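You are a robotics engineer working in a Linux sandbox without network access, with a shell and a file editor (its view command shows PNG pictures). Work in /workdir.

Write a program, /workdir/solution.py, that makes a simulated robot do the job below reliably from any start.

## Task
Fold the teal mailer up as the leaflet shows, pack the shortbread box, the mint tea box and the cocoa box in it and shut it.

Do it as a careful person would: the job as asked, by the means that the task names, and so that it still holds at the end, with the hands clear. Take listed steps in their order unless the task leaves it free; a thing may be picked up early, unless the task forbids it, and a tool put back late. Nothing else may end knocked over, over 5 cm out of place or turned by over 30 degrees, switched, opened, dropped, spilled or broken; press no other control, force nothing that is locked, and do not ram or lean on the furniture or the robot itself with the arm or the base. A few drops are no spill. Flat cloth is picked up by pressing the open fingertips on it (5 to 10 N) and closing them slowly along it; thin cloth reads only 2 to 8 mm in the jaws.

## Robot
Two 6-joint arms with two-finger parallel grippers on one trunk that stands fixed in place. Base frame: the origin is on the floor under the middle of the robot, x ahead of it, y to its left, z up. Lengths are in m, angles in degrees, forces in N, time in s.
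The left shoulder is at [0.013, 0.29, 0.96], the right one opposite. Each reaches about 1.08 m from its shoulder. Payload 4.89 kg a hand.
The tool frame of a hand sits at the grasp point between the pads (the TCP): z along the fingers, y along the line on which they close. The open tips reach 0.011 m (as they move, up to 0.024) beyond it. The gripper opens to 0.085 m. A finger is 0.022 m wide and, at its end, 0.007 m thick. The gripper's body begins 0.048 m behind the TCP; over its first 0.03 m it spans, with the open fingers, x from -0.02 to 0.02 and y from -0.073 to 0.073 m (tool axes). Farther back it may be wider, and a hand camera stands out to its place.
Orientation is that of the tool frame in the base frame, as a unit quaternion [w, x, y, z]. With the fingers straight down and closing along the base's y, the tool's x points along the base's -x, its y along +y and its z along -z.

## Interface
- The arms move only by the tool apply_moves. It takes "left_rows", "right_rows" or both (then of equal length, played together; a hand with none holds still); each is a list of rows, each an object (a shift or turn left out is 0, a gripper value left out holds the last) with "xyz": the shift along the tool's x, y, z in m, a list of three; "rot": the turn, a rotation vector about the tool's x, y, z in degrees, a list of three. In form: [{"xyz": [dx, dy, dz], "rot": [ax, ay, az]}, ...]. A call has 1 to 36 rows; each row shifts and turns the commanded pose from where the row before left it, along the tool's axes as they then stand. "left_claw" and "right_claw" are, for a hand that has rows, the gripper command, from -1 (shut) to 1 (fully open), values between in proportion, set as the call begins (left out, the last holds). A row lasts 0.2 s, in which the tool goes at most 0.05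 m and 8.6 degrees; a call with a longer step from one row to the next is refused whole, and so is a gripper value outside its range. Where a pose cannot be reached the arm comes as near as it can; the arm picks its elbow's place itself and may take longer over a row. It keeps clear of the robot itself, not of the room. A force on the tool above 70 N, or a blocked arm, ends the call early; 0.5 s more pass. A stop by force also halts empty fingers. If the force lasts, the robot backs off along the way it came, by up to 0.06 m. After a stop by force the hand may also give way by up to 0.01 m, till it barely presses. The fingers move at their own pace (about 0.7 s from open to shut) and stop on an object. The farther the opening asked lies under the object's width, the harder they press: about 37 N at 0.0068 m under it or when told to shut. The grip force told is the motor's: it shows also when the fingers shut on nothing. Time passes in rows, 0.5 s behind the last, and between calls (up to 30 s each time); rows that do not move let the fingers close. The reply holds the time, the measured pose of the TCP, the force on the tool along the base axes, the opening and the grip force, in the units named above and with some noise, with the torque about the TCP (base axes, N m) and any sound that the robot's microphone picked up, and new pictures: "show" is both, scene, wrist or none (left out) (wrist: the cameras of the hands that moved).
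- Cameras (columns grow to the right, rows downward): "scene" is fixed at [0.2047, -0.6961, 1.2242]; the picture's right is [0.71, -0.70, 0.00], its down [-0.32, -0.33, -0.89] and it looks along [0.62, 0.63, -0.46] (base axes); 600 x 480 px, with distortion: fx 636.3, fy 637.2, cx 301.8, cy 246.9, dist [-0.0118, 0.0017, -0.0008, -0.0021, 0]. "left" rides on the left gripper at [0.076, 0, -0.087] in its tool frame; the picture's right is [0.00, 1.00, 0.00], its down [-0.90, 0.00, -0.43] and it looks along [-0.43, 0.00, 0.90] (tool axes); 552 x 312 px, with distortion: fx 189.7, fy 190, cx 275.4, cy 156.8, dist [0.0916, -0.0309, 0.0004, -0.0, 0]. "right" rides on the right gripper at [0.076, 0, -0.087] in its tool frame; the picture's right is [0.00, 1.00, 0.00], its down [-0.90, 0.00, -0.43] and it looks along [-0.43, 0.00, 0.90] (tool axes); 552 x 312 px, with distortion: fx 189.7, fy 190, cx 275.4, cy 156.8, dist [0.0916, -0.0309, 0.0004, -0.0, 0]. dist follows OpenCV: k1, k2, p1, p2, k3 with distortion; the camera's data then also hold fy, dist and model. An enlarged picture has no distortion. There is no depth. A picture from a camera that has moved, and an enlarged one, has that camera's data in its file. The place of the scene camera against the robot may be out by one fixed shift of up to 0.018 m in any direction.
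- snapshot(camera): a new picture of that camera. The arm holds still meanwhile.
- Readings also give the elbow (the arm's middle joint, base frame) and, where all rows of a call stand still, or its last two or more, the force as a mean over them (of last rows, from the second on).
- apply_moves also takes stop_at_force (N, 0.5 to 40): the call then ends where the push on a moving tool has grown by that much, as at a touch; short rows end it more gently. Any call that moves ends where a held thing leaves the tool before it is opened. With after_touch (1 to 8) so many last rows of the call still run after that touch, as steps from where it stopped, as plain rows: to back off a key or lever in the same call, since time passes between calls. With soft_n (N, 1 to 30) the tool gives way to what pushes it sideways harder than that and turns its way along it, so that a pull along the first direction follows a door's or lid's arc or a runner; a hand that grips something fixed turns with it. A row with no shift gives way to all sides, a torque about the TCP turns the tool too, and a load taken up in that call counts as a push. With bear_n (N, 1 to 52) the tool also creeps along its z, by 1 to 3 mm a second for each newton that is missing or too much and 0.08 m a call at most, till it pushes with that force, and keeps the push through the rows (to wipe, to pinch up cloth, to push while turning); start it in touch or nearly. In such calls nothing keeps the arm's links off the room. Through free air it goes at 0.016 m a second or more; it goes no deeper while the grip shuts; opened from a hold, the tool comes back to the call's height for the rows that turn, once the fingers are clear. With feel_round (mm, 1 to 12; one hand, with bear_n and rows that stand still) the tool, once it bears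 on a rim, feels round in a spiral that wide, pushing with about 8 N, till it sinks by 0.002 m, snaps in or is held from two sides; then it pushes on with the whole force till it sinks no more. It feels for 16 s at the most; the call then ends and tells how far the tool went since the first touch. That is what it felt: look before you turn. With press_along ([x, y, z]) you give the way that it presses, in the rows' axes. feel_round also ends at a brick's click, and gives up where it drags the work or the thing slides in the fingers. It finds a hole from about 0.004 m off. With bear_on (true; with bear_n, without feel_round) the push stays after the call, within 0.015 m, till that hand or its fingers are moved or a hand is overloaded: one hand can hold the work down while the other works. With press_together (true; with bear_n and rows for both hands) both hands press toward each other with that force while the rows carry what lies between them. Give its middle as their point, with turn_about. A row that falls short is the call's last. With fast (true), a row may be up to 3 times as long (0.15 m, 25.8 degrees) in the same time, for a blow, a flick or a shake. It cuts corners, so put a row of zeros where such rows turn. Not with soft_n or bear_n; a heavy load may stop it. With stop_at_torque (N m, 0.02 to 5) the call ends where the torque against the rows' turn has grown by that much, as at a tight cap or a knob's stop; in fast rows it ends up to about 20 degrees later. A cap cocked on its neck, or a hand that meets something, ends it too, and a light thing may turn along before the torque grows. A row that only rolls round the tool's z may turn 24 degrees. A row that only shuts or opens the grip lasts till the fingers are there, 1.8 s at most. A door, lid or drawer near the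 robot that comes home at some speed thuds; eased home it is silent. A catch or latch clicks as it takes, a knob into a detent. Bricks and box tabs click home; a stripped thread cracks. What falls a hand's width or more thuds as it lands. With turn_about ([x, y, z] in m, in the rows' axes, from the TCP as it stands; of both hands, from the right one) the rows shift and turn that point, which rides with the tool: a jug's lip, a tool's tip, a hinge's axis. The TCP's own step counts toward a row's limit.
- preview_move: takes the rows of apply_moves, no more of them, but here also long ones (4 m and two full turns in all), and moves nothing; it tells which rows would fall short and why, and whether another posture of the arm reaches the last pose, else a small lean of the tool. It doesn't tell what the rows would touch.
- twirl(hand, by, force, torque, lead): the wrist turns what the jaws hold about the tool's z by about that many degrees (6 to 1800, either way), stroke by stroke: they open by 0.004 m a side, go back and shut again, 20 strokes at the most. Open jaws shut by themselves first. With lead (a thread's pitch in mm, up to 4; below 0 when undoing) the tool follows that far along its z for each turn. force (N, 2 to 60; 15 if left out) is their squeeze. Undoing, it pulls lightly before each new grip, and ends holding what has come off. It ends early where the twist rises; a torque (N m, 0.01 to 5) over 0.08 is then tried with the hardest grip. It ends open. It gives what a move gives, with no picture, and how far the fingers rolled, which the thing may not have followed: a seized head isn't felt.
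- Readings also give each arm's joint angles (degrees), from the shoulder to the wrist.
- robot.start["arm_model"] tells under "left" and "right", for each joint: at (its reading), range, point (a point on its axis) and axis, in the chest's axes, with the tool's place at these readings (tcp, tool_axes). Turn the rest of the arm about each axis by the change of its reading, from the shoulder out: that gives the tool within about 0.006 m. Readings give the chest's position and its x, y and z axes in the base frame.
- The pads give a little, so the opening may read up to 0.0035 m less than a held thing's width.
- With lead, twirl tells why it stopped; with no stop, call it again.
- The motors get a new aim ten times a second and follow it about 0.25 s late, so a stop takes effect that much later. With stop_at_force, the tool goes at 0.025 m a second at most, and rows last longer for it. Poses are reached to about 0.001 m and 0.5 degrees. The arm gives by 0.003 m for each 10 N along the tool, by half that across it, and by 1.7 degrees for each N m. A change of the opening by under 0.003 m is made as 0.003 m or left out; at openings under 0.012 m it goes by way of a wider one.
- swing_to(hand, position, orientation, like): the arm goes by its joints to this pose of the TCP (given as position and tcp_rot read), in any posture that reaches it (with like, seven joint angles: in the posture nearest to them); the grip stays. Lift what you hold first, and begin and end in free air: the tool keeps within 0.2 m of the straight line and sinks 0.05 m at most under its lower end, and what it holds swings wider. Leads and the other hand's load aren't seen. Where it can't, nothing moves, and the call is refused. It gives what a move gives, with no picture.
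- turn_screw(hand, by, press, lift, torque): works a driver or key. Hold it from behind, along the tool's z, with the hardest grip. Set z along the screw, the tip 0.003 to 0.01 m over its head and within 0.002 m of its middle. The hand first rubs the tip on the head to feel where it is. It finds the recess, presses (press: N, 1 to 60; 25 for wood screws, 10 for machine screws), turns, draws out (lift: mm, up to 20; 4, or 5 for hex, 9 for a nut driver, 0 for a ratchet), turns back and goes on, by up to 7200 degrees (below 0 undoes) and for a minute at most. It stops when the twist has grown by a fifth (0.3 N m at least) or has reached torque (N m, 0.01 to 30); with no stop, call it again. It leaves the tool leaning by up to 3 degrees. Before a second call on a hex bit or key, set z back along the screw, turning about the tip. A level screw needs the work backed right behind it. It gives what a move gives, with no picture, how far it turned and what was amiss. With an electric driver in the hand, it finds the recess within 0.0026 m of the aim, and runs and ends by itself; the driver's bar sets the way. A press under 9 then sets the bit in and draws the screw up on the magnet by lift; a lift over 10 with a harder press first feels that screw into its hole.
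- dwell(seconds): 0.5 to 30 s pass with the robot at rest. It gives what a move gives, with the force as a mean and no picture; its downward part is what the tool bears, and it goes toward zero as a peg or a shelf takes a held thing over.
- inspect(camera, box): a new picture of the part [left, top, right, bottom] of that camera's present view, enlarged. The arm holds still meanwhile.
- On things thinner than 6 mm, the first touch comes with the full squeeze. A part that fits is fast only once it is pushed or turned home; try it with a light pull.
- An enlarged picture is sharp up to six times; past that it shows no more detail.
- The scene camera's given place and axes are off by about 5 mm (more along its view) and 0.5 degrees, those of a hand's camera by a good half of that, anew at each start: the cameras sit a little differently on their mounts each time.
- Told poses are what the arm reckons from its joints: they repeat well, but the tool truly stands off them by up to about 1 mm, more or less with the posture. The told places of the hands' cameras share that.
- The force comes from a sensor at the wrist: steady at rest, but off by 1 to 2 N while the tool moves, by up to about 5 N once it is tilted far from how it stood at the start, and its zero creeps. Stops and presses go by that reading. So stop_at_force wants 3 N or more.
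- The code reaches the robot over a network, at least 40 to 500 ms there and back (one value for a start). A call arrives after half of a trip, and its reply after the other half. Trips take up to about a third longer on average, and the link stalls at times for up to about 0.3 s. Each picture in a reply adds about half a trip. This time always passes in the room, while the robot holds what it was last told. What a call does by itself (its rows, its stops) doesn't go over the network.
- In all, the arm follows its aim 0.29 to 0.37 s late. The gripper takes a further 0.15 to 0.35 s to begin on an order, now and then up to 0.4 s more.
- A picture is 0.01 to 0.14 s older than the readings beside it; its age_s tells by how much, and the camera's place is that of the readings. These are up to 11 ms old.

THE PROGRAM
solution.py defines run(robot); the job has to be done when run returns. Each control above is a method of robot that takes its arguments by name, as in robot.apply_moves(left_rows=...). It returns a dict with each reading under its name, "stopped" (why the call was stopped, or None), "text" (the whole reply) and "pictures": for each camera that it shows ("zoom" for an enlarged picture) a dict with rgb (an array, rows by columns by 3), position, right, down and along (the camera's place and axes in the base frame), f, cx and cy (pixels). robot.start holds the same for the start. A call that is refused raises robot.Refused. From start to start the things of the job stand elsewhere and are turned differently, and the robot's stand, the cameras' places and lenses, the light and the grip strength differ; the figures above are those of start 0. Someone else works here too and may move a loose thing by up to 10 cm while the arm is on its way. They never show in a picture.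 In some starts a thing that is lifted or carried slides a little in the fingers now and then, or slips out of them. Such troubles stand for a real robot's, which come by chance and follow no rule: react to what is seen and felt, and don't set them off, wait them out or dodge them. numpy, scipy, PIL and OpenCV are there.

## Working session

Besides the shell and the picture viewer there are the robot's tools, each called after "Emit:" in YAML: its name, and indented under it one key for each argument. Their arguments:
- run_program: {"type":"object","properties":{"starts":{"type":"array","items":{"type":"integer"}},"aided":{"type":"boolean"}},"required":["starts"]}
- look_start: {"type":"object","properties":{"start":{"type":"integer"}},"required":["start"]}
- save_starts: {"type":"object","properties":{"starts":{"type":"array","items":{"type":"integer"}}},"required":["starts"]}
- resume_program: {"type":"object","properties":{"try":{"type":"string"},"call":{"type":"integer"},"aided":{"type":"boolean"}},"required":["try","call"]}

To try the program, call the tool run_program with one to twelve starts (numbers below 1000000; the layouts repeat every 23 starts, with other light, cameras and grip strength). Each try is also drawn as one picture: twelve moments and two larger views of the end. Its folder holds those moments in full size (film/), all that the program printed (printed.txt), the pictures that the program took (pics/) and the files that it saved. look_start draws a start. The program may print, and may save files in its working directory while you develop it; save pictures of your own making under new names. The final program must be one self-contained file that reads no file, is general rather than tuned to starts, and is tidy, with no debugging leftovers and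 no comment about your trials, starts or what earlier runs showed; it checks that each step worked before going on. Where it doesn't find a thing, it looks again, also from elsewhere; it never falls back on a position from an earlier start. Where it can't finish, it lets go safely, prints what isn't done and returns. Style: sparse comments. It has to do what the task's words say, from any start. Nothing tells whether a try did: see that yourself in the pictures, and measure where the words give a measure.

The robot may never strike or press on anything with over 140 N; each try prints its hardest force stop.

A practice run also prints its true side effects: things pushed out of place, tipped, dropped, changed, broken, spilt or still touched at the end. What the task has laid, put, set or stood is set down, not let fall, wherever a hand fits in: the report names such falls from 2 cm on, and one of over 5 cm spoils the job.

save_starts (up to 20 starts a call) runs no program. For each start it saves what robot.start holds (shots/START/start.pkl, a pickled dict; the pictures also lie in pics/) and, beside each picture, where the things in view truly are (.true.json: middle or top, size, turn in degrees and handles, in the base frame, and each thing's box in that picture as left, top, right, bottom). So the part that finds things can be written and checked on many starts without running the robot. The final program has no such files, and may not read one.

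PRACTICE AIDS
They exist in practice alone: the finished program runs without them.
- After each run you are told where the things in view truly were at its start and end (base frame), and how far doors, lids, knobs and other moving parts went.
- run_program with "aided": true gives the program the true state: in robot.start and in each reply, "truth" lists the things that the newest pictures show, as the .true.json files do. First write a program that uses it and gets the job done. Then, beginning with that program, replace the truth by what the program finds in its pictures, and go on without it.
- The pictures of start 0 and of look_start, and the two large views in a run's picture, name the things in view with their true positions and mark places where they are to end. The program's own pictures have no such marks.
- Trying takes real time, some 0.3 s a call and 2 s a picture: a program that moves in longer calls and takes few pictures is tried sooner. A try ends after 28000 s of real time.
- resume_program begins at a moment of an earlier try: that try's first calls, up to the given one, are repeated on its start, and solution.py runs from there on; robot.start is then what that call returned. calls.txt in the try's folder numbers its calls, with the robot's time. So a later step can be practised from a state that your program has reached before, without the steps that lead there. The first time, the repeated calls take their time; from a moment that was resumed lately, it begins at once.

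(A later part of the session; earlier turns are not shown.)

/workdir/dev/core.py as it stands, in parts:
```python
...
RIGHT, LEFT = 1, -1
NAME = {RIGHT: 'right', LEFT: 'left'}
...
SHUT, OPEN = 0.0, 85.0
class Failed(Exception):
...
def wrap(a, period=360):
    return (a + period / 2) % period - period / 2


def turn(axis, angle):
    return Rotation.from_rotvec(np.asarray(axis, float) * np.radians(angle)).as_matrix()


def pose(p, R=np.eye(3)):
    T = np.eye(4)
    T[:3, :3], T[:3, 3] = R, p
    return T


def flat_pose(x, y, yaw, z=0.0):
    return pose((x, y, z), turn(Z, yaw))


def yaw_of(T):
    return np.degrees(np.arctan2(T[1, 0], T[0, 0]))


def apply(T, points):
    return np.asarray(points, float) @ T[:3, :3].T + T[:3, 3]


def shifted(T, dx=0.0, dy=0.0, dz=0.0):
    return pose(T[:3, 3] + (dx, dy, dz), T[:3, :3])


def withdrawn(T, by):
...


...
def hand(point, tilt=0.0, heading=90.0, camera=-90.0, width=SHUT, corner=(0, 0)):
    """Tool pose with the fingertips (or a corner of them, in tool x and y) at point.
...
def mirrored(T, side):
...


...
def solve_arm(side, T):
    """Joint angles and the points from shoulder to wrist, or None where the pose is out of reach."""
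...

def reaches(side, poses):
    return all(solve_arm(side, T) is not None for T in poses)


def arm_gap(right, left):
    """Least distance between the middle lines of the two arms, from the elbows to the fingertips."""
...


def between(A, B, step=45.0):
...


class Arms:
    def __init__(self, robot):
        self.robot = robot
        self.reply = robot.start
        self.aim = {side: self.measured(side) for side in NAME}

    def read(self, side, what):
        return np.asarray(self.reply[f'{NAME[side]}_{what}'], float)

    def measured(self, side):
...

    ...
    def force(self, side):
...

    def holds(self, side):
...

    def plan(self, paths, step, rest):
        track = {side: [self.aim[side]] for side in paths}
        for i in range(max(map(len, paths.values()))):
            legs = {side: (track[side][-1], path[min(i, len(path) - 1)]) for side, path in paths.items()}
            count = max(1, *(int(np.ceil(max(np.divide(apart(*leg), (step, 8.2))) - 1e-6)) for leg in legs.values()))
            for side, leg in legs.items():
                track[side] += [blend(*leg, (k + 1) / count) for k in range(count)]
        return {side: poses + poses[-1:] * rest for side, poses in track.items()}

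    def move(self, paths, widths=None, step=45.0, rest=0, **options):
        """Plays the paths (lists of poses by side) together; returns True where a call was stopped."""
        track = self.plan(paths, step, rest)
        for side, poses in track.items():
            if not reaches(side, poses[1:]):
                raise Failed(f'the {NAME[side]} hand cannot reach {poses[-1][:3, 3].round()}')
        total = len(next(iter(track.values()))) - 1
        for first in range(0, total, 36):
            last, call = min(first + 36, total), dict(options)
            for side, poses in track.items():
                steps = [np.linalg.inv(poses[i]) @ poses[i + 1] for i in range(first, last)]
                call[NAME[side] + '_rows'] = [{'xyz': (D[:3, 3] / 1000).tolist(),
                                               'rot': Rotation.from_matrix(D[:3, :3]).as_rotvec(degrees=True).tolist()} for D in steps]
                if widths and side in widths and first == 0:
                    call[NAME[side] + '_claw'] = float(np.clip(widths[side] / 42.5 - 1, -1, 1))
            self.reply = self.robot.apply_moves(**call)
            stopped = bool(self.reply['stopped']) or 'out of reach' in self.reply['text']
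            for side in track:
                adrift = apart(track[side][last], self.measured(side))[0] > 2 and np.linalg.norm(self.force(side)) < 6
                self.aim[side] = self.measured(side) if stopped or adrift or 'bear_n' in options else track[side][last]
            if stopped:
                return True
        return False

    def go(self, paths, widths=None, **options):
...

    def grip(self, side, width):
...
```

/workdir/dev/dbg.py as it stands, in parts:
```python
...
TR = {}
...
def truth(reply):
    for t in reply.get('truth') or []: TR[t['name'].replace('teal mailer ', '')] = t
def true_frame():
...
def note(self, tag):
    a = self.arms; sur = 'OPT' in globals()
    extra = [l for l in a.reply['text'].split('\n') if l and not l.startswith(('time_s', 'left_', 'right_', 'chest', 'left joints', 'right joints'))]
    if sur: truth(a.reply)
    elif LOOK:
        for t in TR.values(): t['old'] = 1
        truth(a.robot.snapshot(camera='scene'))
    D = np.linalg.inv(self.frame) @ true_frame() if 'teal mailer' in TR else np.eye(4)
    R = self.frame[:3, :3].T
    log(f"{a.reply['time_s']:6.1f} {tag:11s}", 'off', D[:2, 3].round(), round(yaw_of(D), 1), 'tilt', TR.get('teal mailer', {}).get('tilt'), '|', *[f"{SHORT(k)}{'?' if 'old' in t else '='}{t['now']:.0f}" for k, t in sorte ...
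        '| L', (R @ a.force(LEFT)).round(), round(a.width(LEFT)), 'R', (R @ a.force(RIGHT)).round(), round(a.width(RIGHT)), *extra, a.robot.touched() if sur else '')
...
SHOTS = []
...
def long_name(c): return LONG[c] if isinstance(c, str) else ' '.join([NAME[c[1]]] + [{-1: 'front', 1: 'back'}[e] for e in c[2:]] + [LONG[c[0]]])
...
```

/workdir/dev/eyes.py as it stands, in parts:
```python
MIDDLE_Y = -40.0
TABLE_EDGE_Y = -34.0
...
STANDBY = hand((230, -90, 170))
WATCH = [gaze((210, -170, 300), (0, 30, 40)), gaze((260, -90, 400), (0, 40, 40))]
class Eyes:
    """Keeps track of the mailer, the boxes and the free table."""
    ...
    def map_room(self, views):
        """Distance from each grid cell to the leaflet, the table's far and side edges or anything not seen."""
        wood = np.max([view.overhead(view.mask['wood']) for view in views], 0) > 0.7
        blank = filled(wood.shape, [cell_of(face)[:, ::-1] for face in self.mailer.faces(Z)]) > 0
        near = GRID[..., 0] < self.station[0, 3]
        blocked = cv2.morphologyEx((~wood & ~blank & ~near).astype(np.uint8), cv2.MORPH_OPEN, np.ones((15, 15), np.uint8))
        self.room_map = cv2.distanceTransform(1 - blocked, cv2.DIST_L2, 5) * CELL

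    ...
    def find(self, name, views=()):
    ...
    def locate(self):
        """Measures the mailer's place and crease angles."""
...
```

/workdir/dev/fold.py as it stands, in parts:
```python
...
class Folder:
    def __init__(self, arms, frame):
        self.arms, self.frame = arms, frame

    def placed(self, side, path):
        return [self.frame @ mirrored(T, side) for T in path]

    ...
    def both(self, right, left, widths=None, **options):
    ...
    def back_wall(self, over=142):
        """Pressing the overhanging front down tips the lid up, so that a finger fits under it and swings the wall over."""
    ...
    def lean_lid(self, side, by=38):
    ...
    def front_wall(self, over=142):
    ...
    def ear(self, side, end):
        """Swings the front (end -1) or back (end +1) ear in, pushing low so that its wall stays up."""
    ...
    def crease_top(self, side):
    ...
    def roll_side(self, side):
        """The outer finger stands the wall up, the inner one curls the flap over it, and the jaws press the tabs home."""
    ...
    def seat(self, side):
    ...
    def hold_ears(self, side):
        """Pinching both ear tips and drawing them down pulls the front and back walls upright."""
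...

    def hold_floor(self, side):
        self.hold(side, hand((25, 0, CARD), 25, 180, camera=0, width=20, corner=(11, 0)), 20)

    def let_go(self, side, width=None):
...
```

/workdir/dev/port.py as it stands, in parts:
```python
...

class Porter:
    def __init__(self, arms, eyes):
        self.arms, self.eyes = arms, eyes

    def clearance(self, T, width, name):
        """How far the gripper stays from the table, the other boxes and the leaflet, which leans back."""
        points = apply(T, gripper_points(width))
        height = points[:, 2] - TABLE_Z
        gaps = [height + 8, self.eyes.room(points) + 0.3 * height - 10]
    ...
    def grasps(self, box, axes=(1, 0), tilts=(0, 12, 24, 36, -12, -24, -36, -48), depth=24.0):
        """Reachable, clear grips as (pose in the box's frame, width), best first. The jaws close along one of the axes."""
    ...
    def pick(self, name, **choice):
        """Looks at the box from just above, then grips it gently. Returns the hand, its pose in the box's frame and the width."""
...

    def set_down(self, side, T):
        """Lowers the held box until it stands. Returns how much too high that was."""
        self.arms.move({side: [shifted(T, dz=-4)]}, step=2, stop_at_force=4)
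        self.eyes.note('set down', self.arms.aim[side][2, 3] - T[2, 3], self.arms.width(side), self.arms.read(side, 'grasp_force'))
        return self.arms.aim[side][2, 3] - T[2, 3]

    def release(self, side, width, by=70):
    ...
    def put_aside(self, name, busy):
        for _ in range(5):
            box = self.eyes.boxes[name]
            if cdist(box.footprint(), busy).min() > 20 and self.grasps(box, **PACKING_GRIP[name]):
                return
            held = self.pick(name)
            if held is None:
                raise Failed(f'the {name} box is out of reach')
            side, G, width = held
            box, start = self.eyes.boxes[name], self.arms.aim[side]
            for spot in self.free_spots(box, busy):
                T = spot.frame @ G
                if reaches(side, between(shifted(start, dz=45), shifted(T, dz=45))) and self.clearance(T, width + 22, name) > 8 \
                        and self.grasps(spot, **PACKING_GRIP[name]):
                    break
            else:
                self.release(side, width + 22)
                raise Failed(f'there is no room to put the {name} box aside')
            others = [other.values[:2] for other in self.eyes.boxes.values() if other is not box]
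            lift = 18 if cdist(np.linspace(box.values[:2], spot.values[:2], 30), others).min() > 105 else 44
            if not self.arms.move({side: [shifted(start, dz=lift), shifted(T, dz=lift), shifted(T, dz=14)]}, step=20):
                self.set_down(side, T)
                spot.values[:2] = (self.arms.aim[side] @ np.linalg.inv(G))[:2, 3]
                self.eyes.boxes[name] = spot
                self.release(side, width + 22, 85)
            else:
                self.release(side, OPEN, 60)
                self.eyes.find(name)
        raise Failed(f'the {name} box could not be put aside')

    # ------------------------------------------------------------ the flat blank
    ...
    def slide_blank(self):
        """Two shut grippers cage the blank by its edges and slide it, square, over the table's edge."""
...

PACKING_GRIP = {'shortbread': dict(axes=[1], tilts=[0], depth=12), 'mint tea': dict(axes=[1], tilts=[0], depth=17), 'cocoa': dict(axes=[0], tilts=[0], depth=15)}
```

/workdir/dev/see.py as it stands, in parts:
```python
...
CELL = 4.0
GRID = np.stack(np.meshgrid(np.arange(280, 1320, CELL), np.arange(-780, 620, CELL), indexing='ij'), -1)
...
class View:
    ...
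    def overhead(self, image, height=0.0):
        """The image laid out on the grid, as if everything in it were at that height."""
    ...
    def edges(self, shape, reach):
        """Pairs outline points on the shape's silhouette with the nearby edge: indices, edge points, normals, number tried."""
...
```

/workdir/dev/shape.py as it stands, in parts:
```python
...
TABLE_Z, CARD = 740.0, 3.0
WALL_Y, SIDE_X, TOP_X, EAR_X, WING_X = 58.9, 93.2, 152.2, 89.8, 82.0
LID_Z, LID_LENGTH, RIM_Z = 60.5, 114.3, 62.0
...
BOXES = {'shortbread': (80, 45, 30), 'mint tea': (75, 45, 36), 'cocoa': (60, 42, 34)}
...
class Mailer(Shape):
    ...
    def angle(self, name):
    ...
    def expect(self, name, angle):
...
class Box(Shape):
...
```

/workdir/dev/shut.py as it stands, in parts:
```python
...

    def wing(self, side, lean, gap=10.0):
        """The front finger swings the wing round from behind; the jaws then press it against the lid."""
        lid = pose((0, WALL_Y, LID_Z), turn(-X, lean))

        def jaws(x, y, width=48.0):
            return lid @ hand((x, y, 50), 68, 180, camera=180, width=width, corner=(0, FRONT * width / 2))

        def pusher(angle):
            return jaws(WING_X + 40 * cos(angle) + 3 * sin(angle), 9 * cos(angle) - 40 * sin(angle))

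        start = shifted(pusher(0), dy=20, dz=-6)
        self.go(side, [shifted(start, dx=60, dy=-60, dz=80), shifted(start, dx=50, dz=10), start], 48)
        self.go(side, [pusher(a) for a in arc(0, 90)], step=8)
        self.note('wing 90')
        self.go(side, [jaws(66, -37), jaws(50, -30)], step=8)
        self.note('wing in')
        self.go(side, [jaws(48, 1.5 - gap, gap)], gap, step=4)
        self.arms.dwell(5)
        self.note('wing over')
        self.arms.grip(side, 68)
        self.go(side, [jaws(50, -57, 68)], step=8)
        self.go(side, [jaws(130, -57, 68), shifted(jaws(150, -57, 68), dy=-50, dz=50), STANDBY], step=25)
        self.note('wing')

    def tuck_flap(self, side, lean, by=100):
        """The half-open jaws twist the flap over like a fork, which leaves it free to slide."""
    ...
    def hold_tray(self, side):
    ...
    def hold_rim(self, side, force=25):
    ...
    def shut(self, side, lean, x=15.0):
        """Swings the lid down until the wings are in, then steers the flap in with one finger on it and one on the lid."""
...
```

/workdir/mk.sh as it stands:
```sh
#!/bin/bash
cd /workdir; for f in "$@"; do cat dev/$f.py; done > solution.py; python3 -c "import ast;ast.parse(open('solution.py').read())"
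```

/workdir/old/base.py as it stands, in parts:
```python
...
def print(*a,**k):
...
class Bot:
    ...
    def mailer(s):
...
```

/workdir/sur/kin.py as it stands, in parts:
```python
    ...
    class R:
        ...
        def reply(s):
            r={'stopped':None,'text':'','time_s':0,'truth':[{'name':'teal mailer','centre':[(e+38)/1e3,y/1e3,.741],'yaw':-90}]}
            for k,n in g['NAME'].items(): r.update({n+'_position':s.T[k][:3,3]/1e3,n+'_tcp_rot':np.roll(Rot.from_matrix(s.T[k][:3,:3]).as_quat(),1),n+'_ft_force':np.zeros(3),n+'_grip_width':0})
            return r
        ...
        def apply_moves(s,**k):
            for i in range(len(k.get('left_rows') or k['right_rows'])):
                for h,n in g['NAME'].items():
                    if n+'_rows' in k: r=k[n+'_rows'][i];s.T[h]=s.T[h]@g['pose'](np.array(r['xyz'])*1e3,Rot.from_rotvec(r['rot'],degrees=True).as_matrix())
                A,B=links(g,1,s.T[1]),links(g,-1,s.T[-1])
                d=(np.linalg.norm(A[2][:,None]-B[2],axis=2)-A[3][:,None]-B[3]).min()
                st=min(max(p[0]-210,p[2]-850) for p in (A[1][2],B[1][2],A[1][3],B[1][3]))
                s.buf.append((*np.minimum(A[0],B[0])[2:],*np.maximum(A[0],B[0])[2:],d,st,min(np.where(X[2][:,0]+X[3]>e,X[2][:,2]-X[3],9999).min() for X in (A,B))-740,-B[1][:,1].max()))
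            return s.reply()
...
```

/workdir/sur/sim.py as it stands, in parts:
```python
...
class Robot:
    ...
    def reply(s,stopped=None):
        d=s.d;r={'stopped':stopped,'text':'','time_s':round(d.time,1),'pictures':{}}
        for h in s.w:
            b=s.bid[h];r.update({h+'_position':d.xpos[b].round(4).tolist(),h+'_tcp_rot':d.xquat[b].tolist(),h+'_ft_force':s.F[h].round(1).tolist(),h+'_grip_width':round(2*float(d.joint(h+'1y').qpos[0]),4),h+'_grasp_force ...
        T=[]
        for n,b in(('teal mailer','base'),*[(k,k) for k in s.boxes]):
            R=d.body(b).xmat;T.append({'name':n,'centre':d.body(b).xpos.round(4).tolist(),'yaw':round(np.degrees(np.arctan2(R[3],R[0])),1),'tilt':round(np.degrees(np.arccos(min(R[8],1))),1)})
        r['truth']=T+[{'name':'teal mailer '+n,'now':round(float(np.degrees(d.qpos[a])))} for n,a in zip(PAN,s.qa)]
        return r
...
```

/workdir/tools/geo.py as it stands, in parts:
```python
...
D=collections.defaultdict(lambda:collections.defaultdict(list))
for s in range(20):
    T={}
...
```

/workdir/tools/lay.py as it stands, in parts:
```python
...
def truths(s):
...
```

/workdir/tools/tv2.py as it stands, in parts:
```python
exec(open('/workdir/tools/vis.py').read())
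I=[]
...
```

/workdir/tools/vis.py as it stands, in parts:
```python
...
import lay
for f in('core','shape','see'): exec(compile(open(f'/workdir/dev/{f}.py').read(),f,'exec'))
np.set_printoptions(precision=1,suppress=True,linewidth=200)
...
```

```bash
cd /workdir; python3 - <<'E'
import re
def sub(f,*pairs):
    s=open(f).read()
    for a,b in pairs:
        assert a in s,(f,a); s=s.replace(a,b)
    open(f,'w').write(s)
sub('dev/core.py',('''def reaches(side, poses):
    return all(solve_arm(side, T) is not None for T in poses)


''',''),
('''        self.aim = {side: self.measured(side) for side in NAME}
''','''        self.aim = {side: self.measured(side) for side in NAME}
        self.y_range = (-np.inf, np.inf)
'''),
('''> 6

    def plan''','''> 3

    def reaches(self, side, poses):
        low, high = self.y_range
        return all(arm is not None and low < arm[1][:, 1].min() and arm[1][:, 1].max() < high for arm in (solve_arm(side, T) for T in poses))

    def plan'''),
('if not reaches(side, poses[1:])','if not self.reaches(side, poses[1:])'))
s=open('dev/port.py').read();s=re.sub(r'(?<![\w.])reaches\(','self.arms.reaches(',s);open('dev/port.py','w').write(s)
sub('dev/eyes.py',('''        """Distance from each grid cell to the leaflet, the table's far and side edges or anything not seen."""
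        wood = np.max([view.overhead(view.mask['wood']) for view in views], 0) > 0.7
''','''        """Maps the distance to the leaflet and the table's far and side edges. Walls may stand close, so the arms keep to the table."""
        wood = np.max([view.overhead(view.mask['wood']) for view in views], 0) > 0.7
        table = GRID[0, wood.sum(0) > 30, 1]
        self.arms.y_range = (table.min() - 100, table.max() + 65)
'''))
sub('dev/fold.py',('''    def __init__(self, arms, frame):
        self.arms, self.frame = arms, frame
''','''    def __init__(self, arms, eyes):
        self.arms, self.eyes = arms, eyes
'''),('[self.frame @ mirrored','[self.eyes.mailer.frame @ mirrored'),('''    def hold_floor(''','''    def push_back(self, side, by=45):
        """Slides the finished tray wholly onto the table."""
        T = hand((0, -72, 22), 25, 90, width=OPEN, corner=(-11, 0))
        self.go(side, [shifted(T, dy=-15, dz=100), T], OPEN)
        self.go(side, [shifted(T, dy=by + 12)], step=6)
        self.go(side, [shifted(T, dy=by - 5), shifted(T, dx=60, dy=-10, dz=110), STANDBY])
        self.eyes.mailer.values[:2] = apply(self.eyes.mailer.frame, (0, by, 0))[:2]

    def hold_floor('''))
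sub('dev/port.py',('''            others = [other.values[:2] for other in self.eyes.boxes.values() if other is not box]
            lift = 18 if cdist(np.linspace(box.values[:2], spot.values[:2], 30), others).min() > 105 else 44
            if not self.arms.move({side: [shifted(start, dz=lift), shifted(T, dz=lift), shifted(T, dz=14)]}, step=20):
''','''            if self.carry(side, name, T, [shifted(T, dz=14)]):
'''),('''            else:
                self.release(side, OPEN, 60)
                self.eyes.find(name)
''',''),
('''    def set_down(''','''    def carry(self, side, name, T, then):
        """Carries the held box low over the table to T and on. Where it gets lost, looks for it and returns False."""
        start = self.arms.aim[side]
        others = [box.values[:2] for box in self.eyes.boxes.values() if box.colour != name]
        lift = 18 if cdist(np.linspace(start, T, 30)[:, :2, 3], others).min() > 105 else 44
        stopped = self.arms.move({side: [shifted(start, dz=lift), shifted(T, dz=lift), *then]}, step=20)
        self.eyes.note('carried', self.arms.width(side), self.arms.read(side, 'grasp_force'), self.arms.force(side), self.arms.reply['stopped'])
        if not stopped and self.arms.holds(side):
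            return True
        self.release(side, OPEN, 60)
        self.eyes.find(name)
        return False

    def set_down('''),
("self.grasps(box, **PACKING_GRIP[name])","self.grasps(box, **packing_grip(box))"),("self.grasps(spot, **PACKING_GRIP[name])","self.grasps(spot, **packing_grip(spot))"),
('''

PACKING_GRIP = {'shortbread': dict(axes=[1], tilts=[0], depth=12), 'mint tea': dict(axes=[1], tilts=[0], depth=17), 'cocoa': dict(axes=[0], tilts=[0], depth=15)}
''','''
    # ------------------------------------------------------------ packing

    def pack(self, name, slot):
        """Stands the box in the left (-1), middle (0) or right (+1) slot of the tray."""
        for _ in range(4):
            self.put_aside(name, apply(self.eyes.mailer.frame, TRAY_AREA)[:, :2])
            held = self.pick(name, **packing_grip(self.eyes.boxes[name]))
            if held is None:
                continue
            side, G, width = held
            frame = self.eyes.mailer.frame
            toward = -Y if slot else side * X
            yaw = max((90, -90), key=lambda yaw: (turn(Z, yaw) @ G[:3, 0]) @ toward)

            def at(x, y, z):
                return frame @ flat_pose(x, y, yaw, z) @ G

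            x, y = (SLOT_X * slot, 2) if slot else (0, -8)
            over = RIM_Z + 14
            if not self.carry(side, name, at(side * 190, -28, 0), [at(side * 150, -28, over), at(0.75 * x, -28, over), at(0.75 * x, y - 4, over)]):
                continue
            blocked = self.arms.move({side: [at(0.75 * x, y, 42), at(0.75 * x, y, CARD + 10), at(x, y, CARD + 8)]}, step=4, stop_at_force=5)
            self.eyes.note('lowered', blocked, self.arms.force(side))
            self.set_down(side, at(x, y, CARD))
            self.arms.grip(side, width + (4 if slot else 10))
            self.arms.go({side: [shifted(self.arms.aim[side], dz=25), at(0.75 * x, y - 6, 45), at(0.75 * x, -28, over), frame @ mirrored(STANDBY, side)]}, step=20)
            self.eyes.boxes[name].values[:] = *at(x, y, 0)[:2, 3], yaw_of(frame) + 90
            return
        raise Failed(f'the {name} box could not be packed')
'''),
('''class Porter:''','''def packing_grip(box):
    """Shallow, so that the knuckles stay above the rim. The short box goes in last and is held by its ends."""
    return dict(axes=[0 if box.colour == 'cocoa' else 1], tilts=[0], depth=box.size[2] - 19)


class Porter:'''),
('NOOKS =','TRAY_AREA = np.mgrid[-170:171:20, -80:161:20, 0:1].reshape(3, -1).T\nSLOT_X = 47.0\nNOOKS ='))
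sub('dev/dbg.py',("np.linalg.inv(self.frame) @","np.linalg.inv(self.eyes.mailer.frame) @"),("R = self.frame[:3, :3].T","R = self.eyes.mailer.frame[:3, :3].T"))
sub('dev/shut.py',('gap=10.0','gap=15.0'))
E
cat > dev/t5.py <<'E'
LOOK = False
def run(robot):
    a = Arms(robot); e = Eyes(a); truth(robot.start); f = Folder(a, e); p = Porter(a, e)
    def see(*exp):
        for c, v in exp: e.mailer.expect(c, v)
        try: e.locate()
        except Failed: log('lost')
        if 'STUB' in globals(): return
        truth(robot.snapshot(camera='scene')); SHOTS[-1]['truth'] = {k: dict(v) for k, v in TR.items()}
        t = TR['teal mailer']; e.mailer.values[:3] = t['centre'][0] * 1e3, t['centre'][1] * 1e3, t['yaw']
        for c in e.mailer.creases:
            if long_name(c) in TR and 'old' not in TR[long_name(c)]: e.mailer.expect(c, TR[long_name(c)]['now'])
        f.note('TRUE')
    try:
        e.survey(); p.slide_blank(); see()
        f.both([STANDBY], [STANDBY])
        f.back_wall(); see(('back', 78), ('lid', 0)); f.front_wall(); f.let_go(LEFT); see(('front', 78))
        for side in (RIGHT, LEFT):
            f.hold_floor(-side); f.ear(side, -1); f.ear(side, 1); f.go(side, [STANDBY]); f.let_go(-side); see((('ear', side, -1), 83), (('ear', side, 1), 83))
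        for side in (LEFT, RIGHT):
            f.crease_top(side); f.both([STANDBY], [STANDBY]); see((('top', side), 41), (('outer', side), 3))
        f.hold_ears(RIGHT); f.lean_lid(LEFT); f.lift(LEFT, SIDE_X, 45, 70); f.roll_side(LEFT); f.let_go(RIGHT, 30)
        f.lift(RIGHT, SIDE_X, 45, 70); f.roll_side(RIGHT); f.let_go(LEFT, 30); f.seat(LEFT); f.let_go(RIGHT, 30); f.seat(RIGHT); f.let_go(LEFT); f.let_go(RIGHT)
        see(('front', 90), ('back', 90), ('lid', -19), *[((c, s), 90) for c in ('outer', 'top', 'inner') for s in NAME], *[(('ear', s, d), 90) for s in NAME for d in NAME])
        f.push_back(RIGHT); see(); lean = -e.mailer.angle('lid')
        f.hold_tray(LEFT); f.tuck_flap(RIGHT, lean); f.wing(RIGHT, lean); f.let_go(LEFT); see(('flap', 55), (('wing', RIGHT), 95)); lean = -e.mailer.angle('lid')
        f.hold_tray(RIGHT); f.wing(LEFT, lean); f.let_go(RIGHT); see((('wing', LEFT), 95))
        for name, slot in (('shortbread', 1), ('mint tea', -1), ('cocoa', 0)):
            p.pack(name, slot); see()
            if 'STUB' not in globals(): t = TR[name + ' box']; log('PACKED', name, apply(np.linalg.inv(true_frame()), np.array(t['centre']) * 1e3).round(1), wrap(t['yaw'] - TR['teal mailer']['yaw'] - 90, 180))
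        f.hold_rim(LEFT); f.shut(RIGHT, -e.mailer.angle('lid')); f.let_go(RIGHT); f.let_go(LEFT); see(('lid', 90), ('flap', 90))
    except Failed as x: log('FAILED', x, a.reply['text'][-300:])
E
cat > tools/plan.py <<'E'
"""dry run of a whole program on saved layouts with a kinematic stub and perfect eyes: python3 tools/plan.py files... [starts=..]"""
import sys,os;sys.path[:0]=['/workdir/tools'];import lay,time,traceback
os.chdir('/tmp');o=dict(a.split('=') for a in sys.argv[1:] if '=' in a);STUB=1
for f in [a for a in sys.argv[1:] if '=' not in a]: exec(compile(open(f'/workdir/dev/{f}.py').read(),f,'exec'))
np.set_printoptions(precision=0,suppress=True,linewidth=200)
class Stub:
    Refused=KeyError
    def __init__(s): s.T={1:hand((550,-300,1000),camera=180),-1:hand((550,100,1000),camera=180)};s.t=0;s.w={1:85,-1:85};s.start=s.reply();s.gap=999;s.ymax=0
    def reply(s):
        r={'stopped':None,'text':'','time_s':s.t}
        for k,n in NAME.items(): r.update({n+'_position':s.T[k][:3,3]/1e3,n+'_tcp_rot':np.roll(Rotation.from_matrix(s.T[k][:3,:3]).as_quat(),1),n+'_ft_force':np.zeros(3),n+'_grip_width':(s.w[k]+2.3)/1e3,n+'_grasp_force':20})
        return r
    def dwell(s,seconds): s.t+=seconds;return s.reply()
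    def apply_moves(s,**k):
        s.t+=.9
        for i in range(len(k.get('left_rows') or k['right_rows'])):
            s.t+=.2
            for h,n in NAME.items():
                if n+'_claw' in k: s.w[h]=(k[n+'_claw']+1)*42.5
                if n+'_rows' in k: r=k[n+'_rows'][i];s.T[h]=s.T[h]@pose(np.array(r['xyz'])*1e3,turn(r['rot'],1))
            s.gap=min(s.gap,arm_gap(s.T[1],s.T[-1]));s.ymax=max(s.ymax,solve_arm(-1,s.T[-1])[1][:,1].max())
        return s.reply()
def survey(e):
    global E;E=e
    T=lay.truths(st);m=T['teal mailer'];e.mailer=Mailer(m['centre'][0]*1e3,m['centre'][1]*1e3,m['yaw']);edge=620 if st in(3,8,10) else 570
    e.station=flat_pose(edge-TABLE_EDGE_Y,MIDDLE_Y,-90,TABLE_Z);e.arms.y_range=(-780,530)
    for n,z in BOXES.items(): t=T[n+' box'];e.boxes[n]=Box(n,z,t['centre'][0]*1e3,t['centre'][1]*1e3,t['yaw'])
    x,y=GRID[...,0],GRID[...,1];bl=(x>1030)&(y>-260)&(y<140)|(y<-680)|(y>465)|(x>edge+700);e.room_map=cv2.distanceTransform((~bl).astype(np.uint8),cv2.DIST_L2,5)*CELL
Eyes.survey=survey;Eyes.look=lambda e,paths,**k:e.arms.go(paths);Eyes.locate=lambda e,*a,**k:e.arms.go({s:[e.station@mirrored(WATCH[0],s)] for s in NAME})
Eyes.note=lambda e,tag,*m:L.append(f'cage{m[0]:.0f}/{m[1]}') if tag=='cage' else L.append(tag[0]) if tag in BOXES else None
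Folder.note=lambda *a:None
def log(*a): L.append(' '.join(map(str,a)))
find_box=lambda n,v,near:Box(n,E.boxes[n].size,*E.boxes[n].values)
for st in eval(o.get('starts','range(20)')):
    L=[];r=Stub();t=time.time();run(r)
    print(st,*L,'gap %.0f y %.0f robot %.0f t %.1f'%(r.gap,r.ymax,r.t,time.time()-t))
E
python3 tools/plan.py core shape see eyes port fold shut dbg t5
```

```text
Traceback (most recent call last):
  File "/workdir/tools/plan.py", line 4, in <module>
    for f in [a for a in sys.argv[1:] if '=' not in a]: exec(compile(open(f'/workdir/dev/{f}.py').read(),f,'exec'))
                                                             ~~~~~~~^^^^^^^^^^^^^^^^^^^^^^^^^^^^^^^^^^^^^^^^^^^^^^
  File "shut", line 4
    def wing(self, side, lean, gap=15.0):
IndentationError: unexpected indent
```

```bash
cd /workdir; python3 - <<'E'
s=open('tools/plan.py').read()
s=s.replace("for f in [a for a in sys.argv[1:] if '=' not in a]: exec(compile(open(f'/workdir/dev/{f}.py').read(),f,'exec'))","open('/tmp/all.py','w').write(''.join(open(f'/workdir/dev/{f}.py').read() for f in sys.argv[1:] if '=' not in f));exec(compile(open('/tmp/all.py').read(),'/tmp/all.py','exec'))")
open('tools/plan.py','w').write(s)
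E
python3 tools/plan.py core shape see eyes port fold shut dbg t5
```

```text
0 c m cage26/25 s m c gap 73 y 500 robot 612 t 1.4
1 m s c cage36/35 s m c gap 73 y 500 robot 629 t 1.7
2 c m cage26/25 s m c gap 73 y 500 robot 616 t 1.4
3 m c cage13/12 s m c gap 73 y 500 robot 613 t 1.4
4 c m cage43/67 cage26/26 s m c gap 73 y 500 robot 633 t 1.5
5 c m s cage46/45 s m c gap 73 y 500 robot 634 t 1.7
6 c m s cage23/22 s m c gap 73 y 500 robot 627 t 1.6
7 m s c cage15/14 s m c gap 73 y 500 robot 624 t 1.7
8 m c cage32/31 s m c gap 73 y 500 robot 613 t 1.4
9 s m c cage49/73 cage26/26 s m c gap 73 y 500 robot 647 t 1.8
10 c m cage16/15 s m c gap 73 y 500 robot 610 t 1.4
11 s m c cage32/32 s m c gap 73 y 500 robot 627 t 1.6
12 s m c cage44/43 s m c gap 73 y 513 robot 635 t 1.8
13 c s m cage50/74 cage26/26 s m c gap 73 y 529 robot 651 t 2.0
14 s m cage27/26 s m c gap 73 y 500 robot 610 t 1.5
15 c m cage18/17 s m c gap 73 y 500 robot 615 t 1.5
16 m c cage32/57 cage28/27 s m c gap 73 y 500 robot 635 t 1.5
17 c m s cage30/54 cage26/26 s m c gap 73 y 500 robot 648 t 1.7
18 c m FAILED the left hand cannot reach [854. 378. 850.]  gap 404 y 520 robot 29 t 0.4
19 s m c cage14/13 s m c gap 73 y 500 robot 622 t 1.7
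```

```bash
cd /workdir; python3 - <<'E'
s=open('dev/port.py').read()
s=s.replace("between(shifted(start, dz=45), shifted(T, dz=45))) and self.clearance(T, width + 22, name) > 8 \\\n                        and self.grasps","[*between(shifted(start, dz=45), shifted(T, dz=45)), T, withdrawn(T, 85)]) \\\n                        and self.clearance(T, width + 22, name) > 8 and self.grasps")
open('dev/port.py','w').write(s)
E
python3 tools/plan.py core shape see eyes port fold shut dbg t5 starts=13,18; ./mk.sh core shape see eyes port fold shut dbg t5
```

```text
13 c s m cage50/74 cage26/26 s m c gap 73 y 529 robot 651 t 1.8
18 c m s cage23/22 s m c gap 73 y 530 robot 630 t 1.7
```

Emit:
run_program:
  starts: [13,3,5,0]
  aided: true

```text
start 13: the program ran to its end; ended at 851 s after 356 calls; force stops 0; side effects: none; picture: runs/030_start13/film.png
truly, at the start (base frame, m): teal mailer middle [0.84, -0.057, 0.741], turned 89.0 degrees; shortbread box middle [0.925, -0.351, 0.755], turned 73.0 degrees; teal mailer inside top [0.836, -0.057, 0.743], turned 89.0 degrees; mint tea box middle [1.001, 0.193, 0.758], turned -64.0 degrees; cocoa box middle [0.665, -0.282, 0.757], turned -165.0 degrees; teal mailer right lid wing middle [0.665, 0.05, 0.741], turned to 0.0 degrees (shut 90.0, open 0.0); teal mailer right back ear middle [0.755, 0.06, 0.741], turned to 0.0 degrees (shut 90.0, open 0.0); teal mailer tuck flap middle [0.581, -0.053, 0.741], turned to -0.0 degrees (shut 90.0, open 0.0); teal mailer lid middle [0.665, -0.054, 0.741], turned to -0.0 degrees (shut 90.0, open 0.0); teal mailer back wall middle [0.751, -0.056, 0.741], turned to -0.0 degrees (shut 90.0, open 0.0); teal mailer right wall top middle [0.843, 0.099, 0.741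], turned to 0.0 degrees (shut 90.0, open 0.0); teal mailer left lid wing middle [0.662, -0.158, 0.741], turned to 0.0 degrees (shut 90.0, open 0.0); teal mailer right inner wall middle [0.844, 0.131, 0.741], turned to 0.0 degrees (shut 90.0, open 0.0); teal mailer right outer wall middle [0.842, 0.066, 0.741], turned to -0.0 degrees (shut 90.0, open 0.0); teal mailer left back ear middle [0.751, -0.172, 0.741], turned to 0.0 degrees (shut 90.0, open 0.0); teal mailer right front ear middle [0.929, 0.057, 0.741], turned to -0.0 degrees (shut 90.0, open 0.0)
truly, at the end (base frame, m): teal mailer middle [0.625, -0.04, 0.741], turned -88.0 degrees; shortbread box middle [0.625, -0.109, 0.758], turned 0.0 degrees; teal mailer inside top [0.629, -0.039, 0.743], turned -88.0 degrees; mint tea box middle [0.631, 0.025, 0.761], turned -2.0 degrees; cocoa box middle [0.616, -0.05, 0.76], turned 3.0 degrees; teal mailer tuck flap middle [0.613, -0.04, 0.906], turned to -58.7 degrees (shut 90.0, open 0.0); teal mailer left lid wing middle [0.654, 0.061, 0.851], turned to -37.8 degrees (shut 90.0, open 0.0); teal mailer right lid wing middle [0.649, -0.142, 0.839], turned to 9.0 degrees (shut 90.0, open 0.0); teal mailer lid middle [0.648, -0.039, 0.84], turned to 51.2 degrees (shut 90.0, open 0.0); teal mailer left inner wall middle [0.62, 0.121, 0.781], turned to 1.1 degrees (shut 90.0, open 0.0); teal mailer right inner wall middle [0.63, -0.202, 0.777], turned to 1.0 degrees (shut 90.0, open 0.0); teal mailer left back ear middle [0.659, 0.06, 0.772], turned to 70.0 degrees (shut 90.0, open 0.0); teal mailer right back ear middle [0.665, -0.135, 0.772], turned to 75.5 degrees (shut 90.0, open 0.0); teal mailer left wall top middle [0.62, 0.113, 0.749], turned to 70.5 degrees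 (shut 90.0, open 0.0); teal mailer right wall top middle [0.63, -0.193, 0.746], turned to 71.1 degrees (shut 90.0, open 0.0); teal mailer left outer wall middle [0.621, 0.083, 0.744], turned to 4.3 degrees (shut 90.0, open 0.0)
truly, parts that move: teal mailer right lid wing turns from 90 (shut) to 0 (open) degrees: 0 at the start, 0 to 32.7 on the way, 9 at the end; teal mailer right back ear turns from 90 (shut) to 0 (open) degrees: 0 at the start, -3.4 to 145.7 on the way, 75.5 at the end; teal mailer tuck flap turns from 90 (shut) to 0 (open) degrees: -0 at the start, -108.1 to 1.7 on the way, -58.7 at the end; teal mailer lid turns from 90 (shut) to 0 (open) degrees: -0 at the start, -35.1 to 89 on the way, 51.2 at the end; teal mailer back wall turns from 90 (shut) to 0 (open) degrees: -0 at the start, -0.8 to 136.2 on the way, 84.5 at the end; teal mailer right wall top turns from 90 (shut) to 0 (open) degrees: 0 at the start, 0 to 134.9 on the way, 71.1 at the end; teal mailer left lid wing turns from 90 (shut) to 0 (open) degrees: 0 at the start, -67.7 to 22.2 on the way, -37.8 at the end; teal mailer right inner wall turns from 90 (shut) to 0 (open) degrees: 0 at the start, 0 to 10.4 on the way, 1 at the end

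start 3: the program ran to its end; ended at 751 s after 339 calls; force stops 0; side effects: none; picture: runs/030_start3/film.png
truly, at the start (base frame, m): teal mailer middle [0.763, -0.088, 0.741], turned -95.0 degrees; shortbread box middle [0.899, -0.443, 0.755], turned -106.0 degrees; teal mailer inside top [0.767, -0.088, 0.743], turned -95.0 degrees; mint tea box middle [0.939, 0.235, 0.758], turned 176.0 degrees; cocoa box middle [1.045, -0.369, 0.757], turned 88.0 degrees; teal mailer right inner wall middle [0.748, -0.275, 0.741], turned to 0.0 degrees (shut 90.0, open 0.0); teal mailer right wall top middle [0.75, -0.243, 0.741], turned to 0.0 degrees (shut 90.0, open 0.0); teal mailer right front ear middle [0.667, -0.196, 0.741], turned to -0.0 degrees (shut 90.0, open 0.0); teal mailer right outer wall middle [0.753, -0.21, 0.741], turned to -0.0 degrees (shut 90.0, open 0.0); teal mailer right back ear middle [0.841, -0.21, 0.741], turned to 0.0 degrees (shut 90.0, open 0.0); teal mailer left front ear middle [0.686, 0.035, 0.741], turned to -0.0 degrees (shut 90.0, open 0.0); teal mailer left inner wall middle [0.779, 0.1, 0.741], turned to 0.0 degrees (shut 90.0, open 0.0); teal mailer left wall top middle [0.776, 0.068, 0.741], turned to 0.0 degrees (shut 90.0, open 0.0); teal mailer left outer wall middle [0.773, 0.035, 0.741], turned to -0.0 degrees (shut 90.0, open 0.0); teal mailer front wall middle [0.675, -0.08, 0.741], turned to 0.0 degrees (shut 90.0, open 0.0); teal mailer right lid wing middle [0.931, -0.206, 0.741], turned to 0.0 degrees (shut 90.0, open 0.0)
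truly, at the end (base frame, m): teal mailer middle [0.68, -0.065, 0.741], turned -90.0 degrees; shortbread box middle [0.678, -0.133, 0.758], turned 179.0 degrees; teal mailer inside top [0.684, -0.065, 0.743], turned -90.0 degrees; mint tea box middle [0.659, 0.029, 0.779], turned 95.0 degrees; cocoa box middle [0.673, -0.073, 0.76], turned -180.0 degrees; teal mailer tuck flap middle [0.658, -0.065, 0.9], turned to -17.5 degrees (shut 90.0, open 0.0); teal mailer right lid wing middle [0.712, -0.168, 0.839], turned to -2.5 degrees (shut 90.0, open 0.0); teal mailer left lid wing middle [0.72, 0.035, 0.848], turned to -37.4 degrees (shut 90.0, open 0.0); teal mailer lid middle [0.712, -0.065, 0.838], turned to 61.6 degrees (shut 90.0, open 0.0); teal mailer left inner wall middle [0.68, 0.096, 0.78], turned to 1.2 degrees (shut 90.0, open 0.0); teal mailer right inner wall middle [0.68, -0.227, 0.776], turned to 1.1 degrees (shut 90.0, open 0.0); teal mailer right back ear middle [0.723, -0.165, 0.775], turned to 65.6 degrees (shut 90.0, open 0.0); teal mailer left back ear middle [0.721, 0.03, 0.775], turned to 79.3 degrees (shut 90.0, open 0.0); teal mailer left wall top middle [0.68, 0.088, 0.749], turned to 70.4 degrees (shut 90.0, open 0.0); teal mailer right wall top middle [0.68, -0.218, 0.745], turned to 72.4 degrees (shut 90.0, open 0.0); teal mailer right outer wall middle [0.68, -0.188, 0.742], turned to 0.1 degrees (shut 90.0, open 0.0)
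truly, parts that move: teal mailer right inner wall turns from 90 (shut) to 0 (open) degrees: 0 at the start, 0 to 10.6 on the way, 1.1 at the end; teal mailer right wall top turns from 90 (shut) to 0 (open) degrees: 0 at the start, 0 to 131.8 on the way, 72.4 at the end; teal mailer right front ear turns from 90 (shut) to 0 (open) degrees: -0 at the start, -69.5 to -0 on the way, -36.5 at the end; teal mailer right outer wall turns from 90 (shut) to 0 (open) degrees: -0 at the start, -0 to 12.4 on the way, 0.1 at the end; teal mailer right back ear turns from 90 (shut) to 0 (open) degrees: 0 at the start, -2.9 to 141.6 on the way, 65.6 at the end; teal mailer left front ear turns from 90 (shut) to 0 (open) degrees: -0 at the start, -43.5 to -0 on the way, -21.9 at the end; teal mailer left inner wall turns from 90 (shut) to 0 (open) degrees: 0 at the start, 0 to 10.7 on the way, 1.2 at the end; teal mailer left wall top turns from 90 (shut) to 0 (open) degrees: 0 at the start, 0 to 134.8 on the way, 70.4 at the end

start 5: the program ran to its end; ended at 827 s after 369 calls; force stops 0; side effects: none; picture: runs/030_start5/film.png
truly, at the start (base frame, m): teal mailer middle [0.777, -0.161, 0.741], turned -2.0 degrees; shortbread box middle [0.935, -0.372, 0.755], turned -171.0 degrees; teal mailer inside top [0.777, -0.157, 0.743], turned -2.0 degrees; mint tea box middle [0.88, 0.201, 0.758], turned 144.0 degrees; cocoa box middle [0.797, -0.382, 0.757], turned -166.0 degrees; teal mailer left lid wing middle [0.679, 0.019, 0.741], turned to 0.0 degrees (shut 90.0, open 0.0); teal mailer left front ear middle [0.659, -0.245, 0.741], turned to -0.0 degrees (shut 90.0, open 0.0); teal mailer left back ear middle [0.664, -0.07, 0.741], turned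 to 0.0 degrees (shut 90.0, open 0.0); teal mailer tuck flap middle [0.785, 0.097, 0.741], turned to -0.0 degrees (shut 90.0, open 0.0); teal mailer lid middle [0.783, 0.014, 0.741], turned to -0.0 degrees (shut 90.0, open 0.0); teal mailer left inner wall middle [0.589, -0.155, 0.741], turned to -0.0 degrees (shut 90.0, open 0.0); teal mailer left wall top middle [0.621, -0.156, 0.741], turned to -0.0 degrees (shut 90.0, open 0.0); teal mailer left outer wall middle [0.654, -0.157, 0.741], turned to -0.0 degrees (shut 90.0, open 0.0)
truly, at the end (base frame, m): teal mailer middle [0.627, -0.121, 0.741], turned -93.0 degrees; shortbread box middle [0.63, -0.195, 0.758], turned -178.0 degrees; teal mailer inside top [0.631, -0.121, 0.743], turned -93.0 degrees; mint tea box middle [0.646, 0.044, 0.767], turned 174.0 degrees; cocoa box middle [0.619, -0.138, 0.76], turned -2.0 degrees; teal mailer tuck flap middle [0.628, -0.121, 0.914], turned to -25.3 degrees (shut 90.0, open 0.0); teal mailer right lid wing middle [0.662, -0.227, 0.844], turned to -1.7 degrees (shut 90.0, open 0.0); teal mailer lid middle [0.668, -0.123, 0.843], turned to 55.2 degrees (shut 90.0, open 0.0); teal mailer left lid wing middle [0.681, -0.023, 0.85], turned to -27.6 degrees (shut 90.0, open 0.0); teal mailer right inner wall middle [0.618, -0.284, 0.776], turned to 1.1 degrees (shut 90.0, open 0.0); teal mailer right back ear middle [0.666, -0.225, 0.775], turned to 64.1 degrees (shut 90.0, open 0.0); teal mailer left inner wall middle [0.638, 0.065, 0.752], turned to -1.2 degrees (shut 90.0, open 0.0); teal mailer right outer wall middle [0.62, -0.244, 0.742], turned to 0.6 degrees (shut 90.0, open 0.0); teal mailer front wall middle [0.54, -0.116, 0.747], turned to 11.0 degrees (shut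 90.0, open 0.0); teal mailer right wall top middle [0.619, -0.274, 0.745], turned to 70.1 degrees (shut 90.0, open 0.0); teal mailer back wall middle [0.695, -0.125, 0.77], turned to 72.7 degrees (shut 90.0, open 0.0)
truly, parts that move: teal mailer left lid wing turns from 90 (shut) to 0 (open) degrees: 0 at the start, -51.8 to 22 on the way, -27.6 at the end; teal mailer left front ear turns from 90 (shut) to 0 (open) degrees: -0 at the start, -43.5 to -0 on the way, -21.2 at the end; teal mailer left back ear turns from 90 (shut) to 0 (open) degrees: 0 at the start, -3.4 to 144.1 on the way, 76.5 at the end; teal mailer tuck flap turns from 90 (shut) to 0 (open) degrees: -0 at the start, -48 to 22.3 on the way, -25.3 at the end; teal mailer lid turns from 90 (shut) to 0 (open) degrees: -0 at the start, -36.8 to 104.9 on the way, 55.2 at the end; teal mailer left inner wall turns from 90 (shut) to 0 (open) degrees: -0 at the start, -3.5 to 10.4 on the way, -1.2 at the end; teal mailer left wall top turns from 90 (shut) to 0 (open) degrees: -0 at the start, -0 to 132.7 on the way, 17.3 at the end; teal mailer left outer wall turns from 90 (shut) to 0 (open) degrees: -0 at the start, -0.2 to 21.4 on the way, 0.2 at the end

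start 0: the program ran to its end; ended at 822 s after 358 calls; force stops 0; side effects: none; picture: runs/030_start0/film.png
truly, at the start (base frame, m): teal mailer middle [0.752, -0.072, 0.741], turned -58.0 degrees; shortbread box middle [0.738, -0.439, 0.755], turned -154.0 degrees; teal mailer inside top [0.755, -0.07, 0.743], turned -58.0 degrees; mint tea box middle [0.925, 0.242, 0.758], turned 56.0 degrees; cocoa box middle [0.814, -0.339, 0.757], turned -134.0 degrees; teal mailer left inner wall middle [0.652, 0.088, 0.741], turned to 0.0 degrees (shut 90.0, open 0.0); teal mailer left wall top middle [0.669, 0.06, 0.741], turned to 0.0 degrees (shut 90.0, open 0.0); teal mailer left front ear middle [0.616, -0.02, 0.741], turned to -0.0 degrees (shut 90.0, open 0.0); teal mailer left outer wall middle [0.686, 0.033, 0.741], turned to -0.0 degrees (shut 90.0, open 0.0); teal mailer left back ear middle [0.764, 0.073, 0.741], turned to 0.0 degrees (shut 90.0, open 0.0); teal mailer right front ear middle [0.739, -0.216, 0.741], turned to -0.0 degrees (shut 90.0, open 0.0); teal mailer front wall middle [0.677, -0.119, 0.741], turned to 0.0 degrees (shut 90.0, open 0.0); teal mailer left lid wing middle [0.846, 0.11, 0.741], turned to 0.0 degrees (shut 90.0, open 0.0); teal mailer back wall middle [0.827, -0.025, 0.741], turned to -0.0 degrees (shut 90.0, open 0.0); teal mailer right outer wall middle [0.817, -0.176, 0.741], turned to -0.0 degrees (shut 90.0, open 0.0); teal mailer right wall top middle [0.834, -0.204, 0.741], turned to 0.0 degrees (shut 90.0, open 0.0)
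truly, at the end (base frame, m): teal mailer middle [0.607, -0.051, 0.741], turned -87.0 degrees; shortbread box middle [0.617, -0.123, 0.758], turned -174.0 degrees; teal mailer inside top [0.611, -0.051, 0.743], turned -87.0 degrees; mint tea box middle [0.616, 0.019, 0.761], turned -2.0 degrees; cocoa box middle [0.6, -0.063, 0.76], turned 4.0 degrees; teal mailer tuck flap middle [0.603, -0.051, 0.91], turned to -58.6 degrees (shut 90.0, open 0.0); teal mailer left lid wing middle [0.638, 0.05, 0.852], turned to -36.9 degrees (shut 90.0, open 0.0); teal mailer right lid wing middle [0.637, -0.153, 0.841], turned to 6.9 degrees (shut 90.0, open 0.0); teal mailer lid middle [0.635, -0.05, 0.842], turned to 50.0 degrees (shut 90.0, open 0.0); teal mailer left inner wall middle [0.598, 0.113, 0.776], turned to 1.3 degrees (shut 90.0, open 0.0); teal mailer right inner wall middle [0.615, -0.213, 0.777], turned to 1.0 degrees (shut 90.0, open 0.0); teal mailer right back ear middle [0.651, -0.15, 0.773], turned to 65.4 degrees (shut 90.0, open 0.0); teal mailer left back ear middle [0.641, 0.052, 0.773], turned to 63.9 degrees (shut 90.0, open 0.0); teal mailer left wall top middle [0.599, 0.102, 0.745], turned to 70.2 degrees (shut 90.0, open 0.0); teal mailer right wall top middle [0.615, -0.204, 0.746], turned to 72.4 degrees (shut 90.0, open 0.0); teal mailer right outer wall middle [0.613, -0.174, 0.742], turned to 0.6 degrees (shut 90.0, open 0.0)
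truly, parts that move: teal mailer left inner wall turns from 90 (shut) to 0 (open) degrees: 0 at the start, 0 to 9.7 on the way, 1.3 at the end; teal mailer left wall top turns from 90 (shut) to 0 (open) degrees: 0 at the start, 0 to 131.9 on the way, 70.2 at the end; teal mailer left front ear turns from 90 (shut) to 0 (open) degrees: -0 at the start, -41.9 to 0.2 on the way, -18.6 at the end; teal mailer left outer wall turns from 90 (shut) to 0 (open) degrees: -0 at the start, -0.4 to 0.6 on the way, 0.1 at the end; teal mailer left back ear turns from 90 (shut) to 0 (open) degrees: 0 at the start, -3.7 to 144.2 on the way, 63.9 at the end; teal mailer right front ear turns from 90 (shut) to 0 (open) degrees: -0 at the start, -39.8 to 1 on the way, -17.9 at the end; teal mailer front wall turns from 90 (shut) to 0 (open) degrees: 0 at the start, -0.9 to 10.4 on the way, 3.2 at the end; teal mailer left lid wing turns from 90 (shut) to 0 (open) degrees: 0 at the start, -66.1 to 21.4 on the way, -36.9 at the end
```

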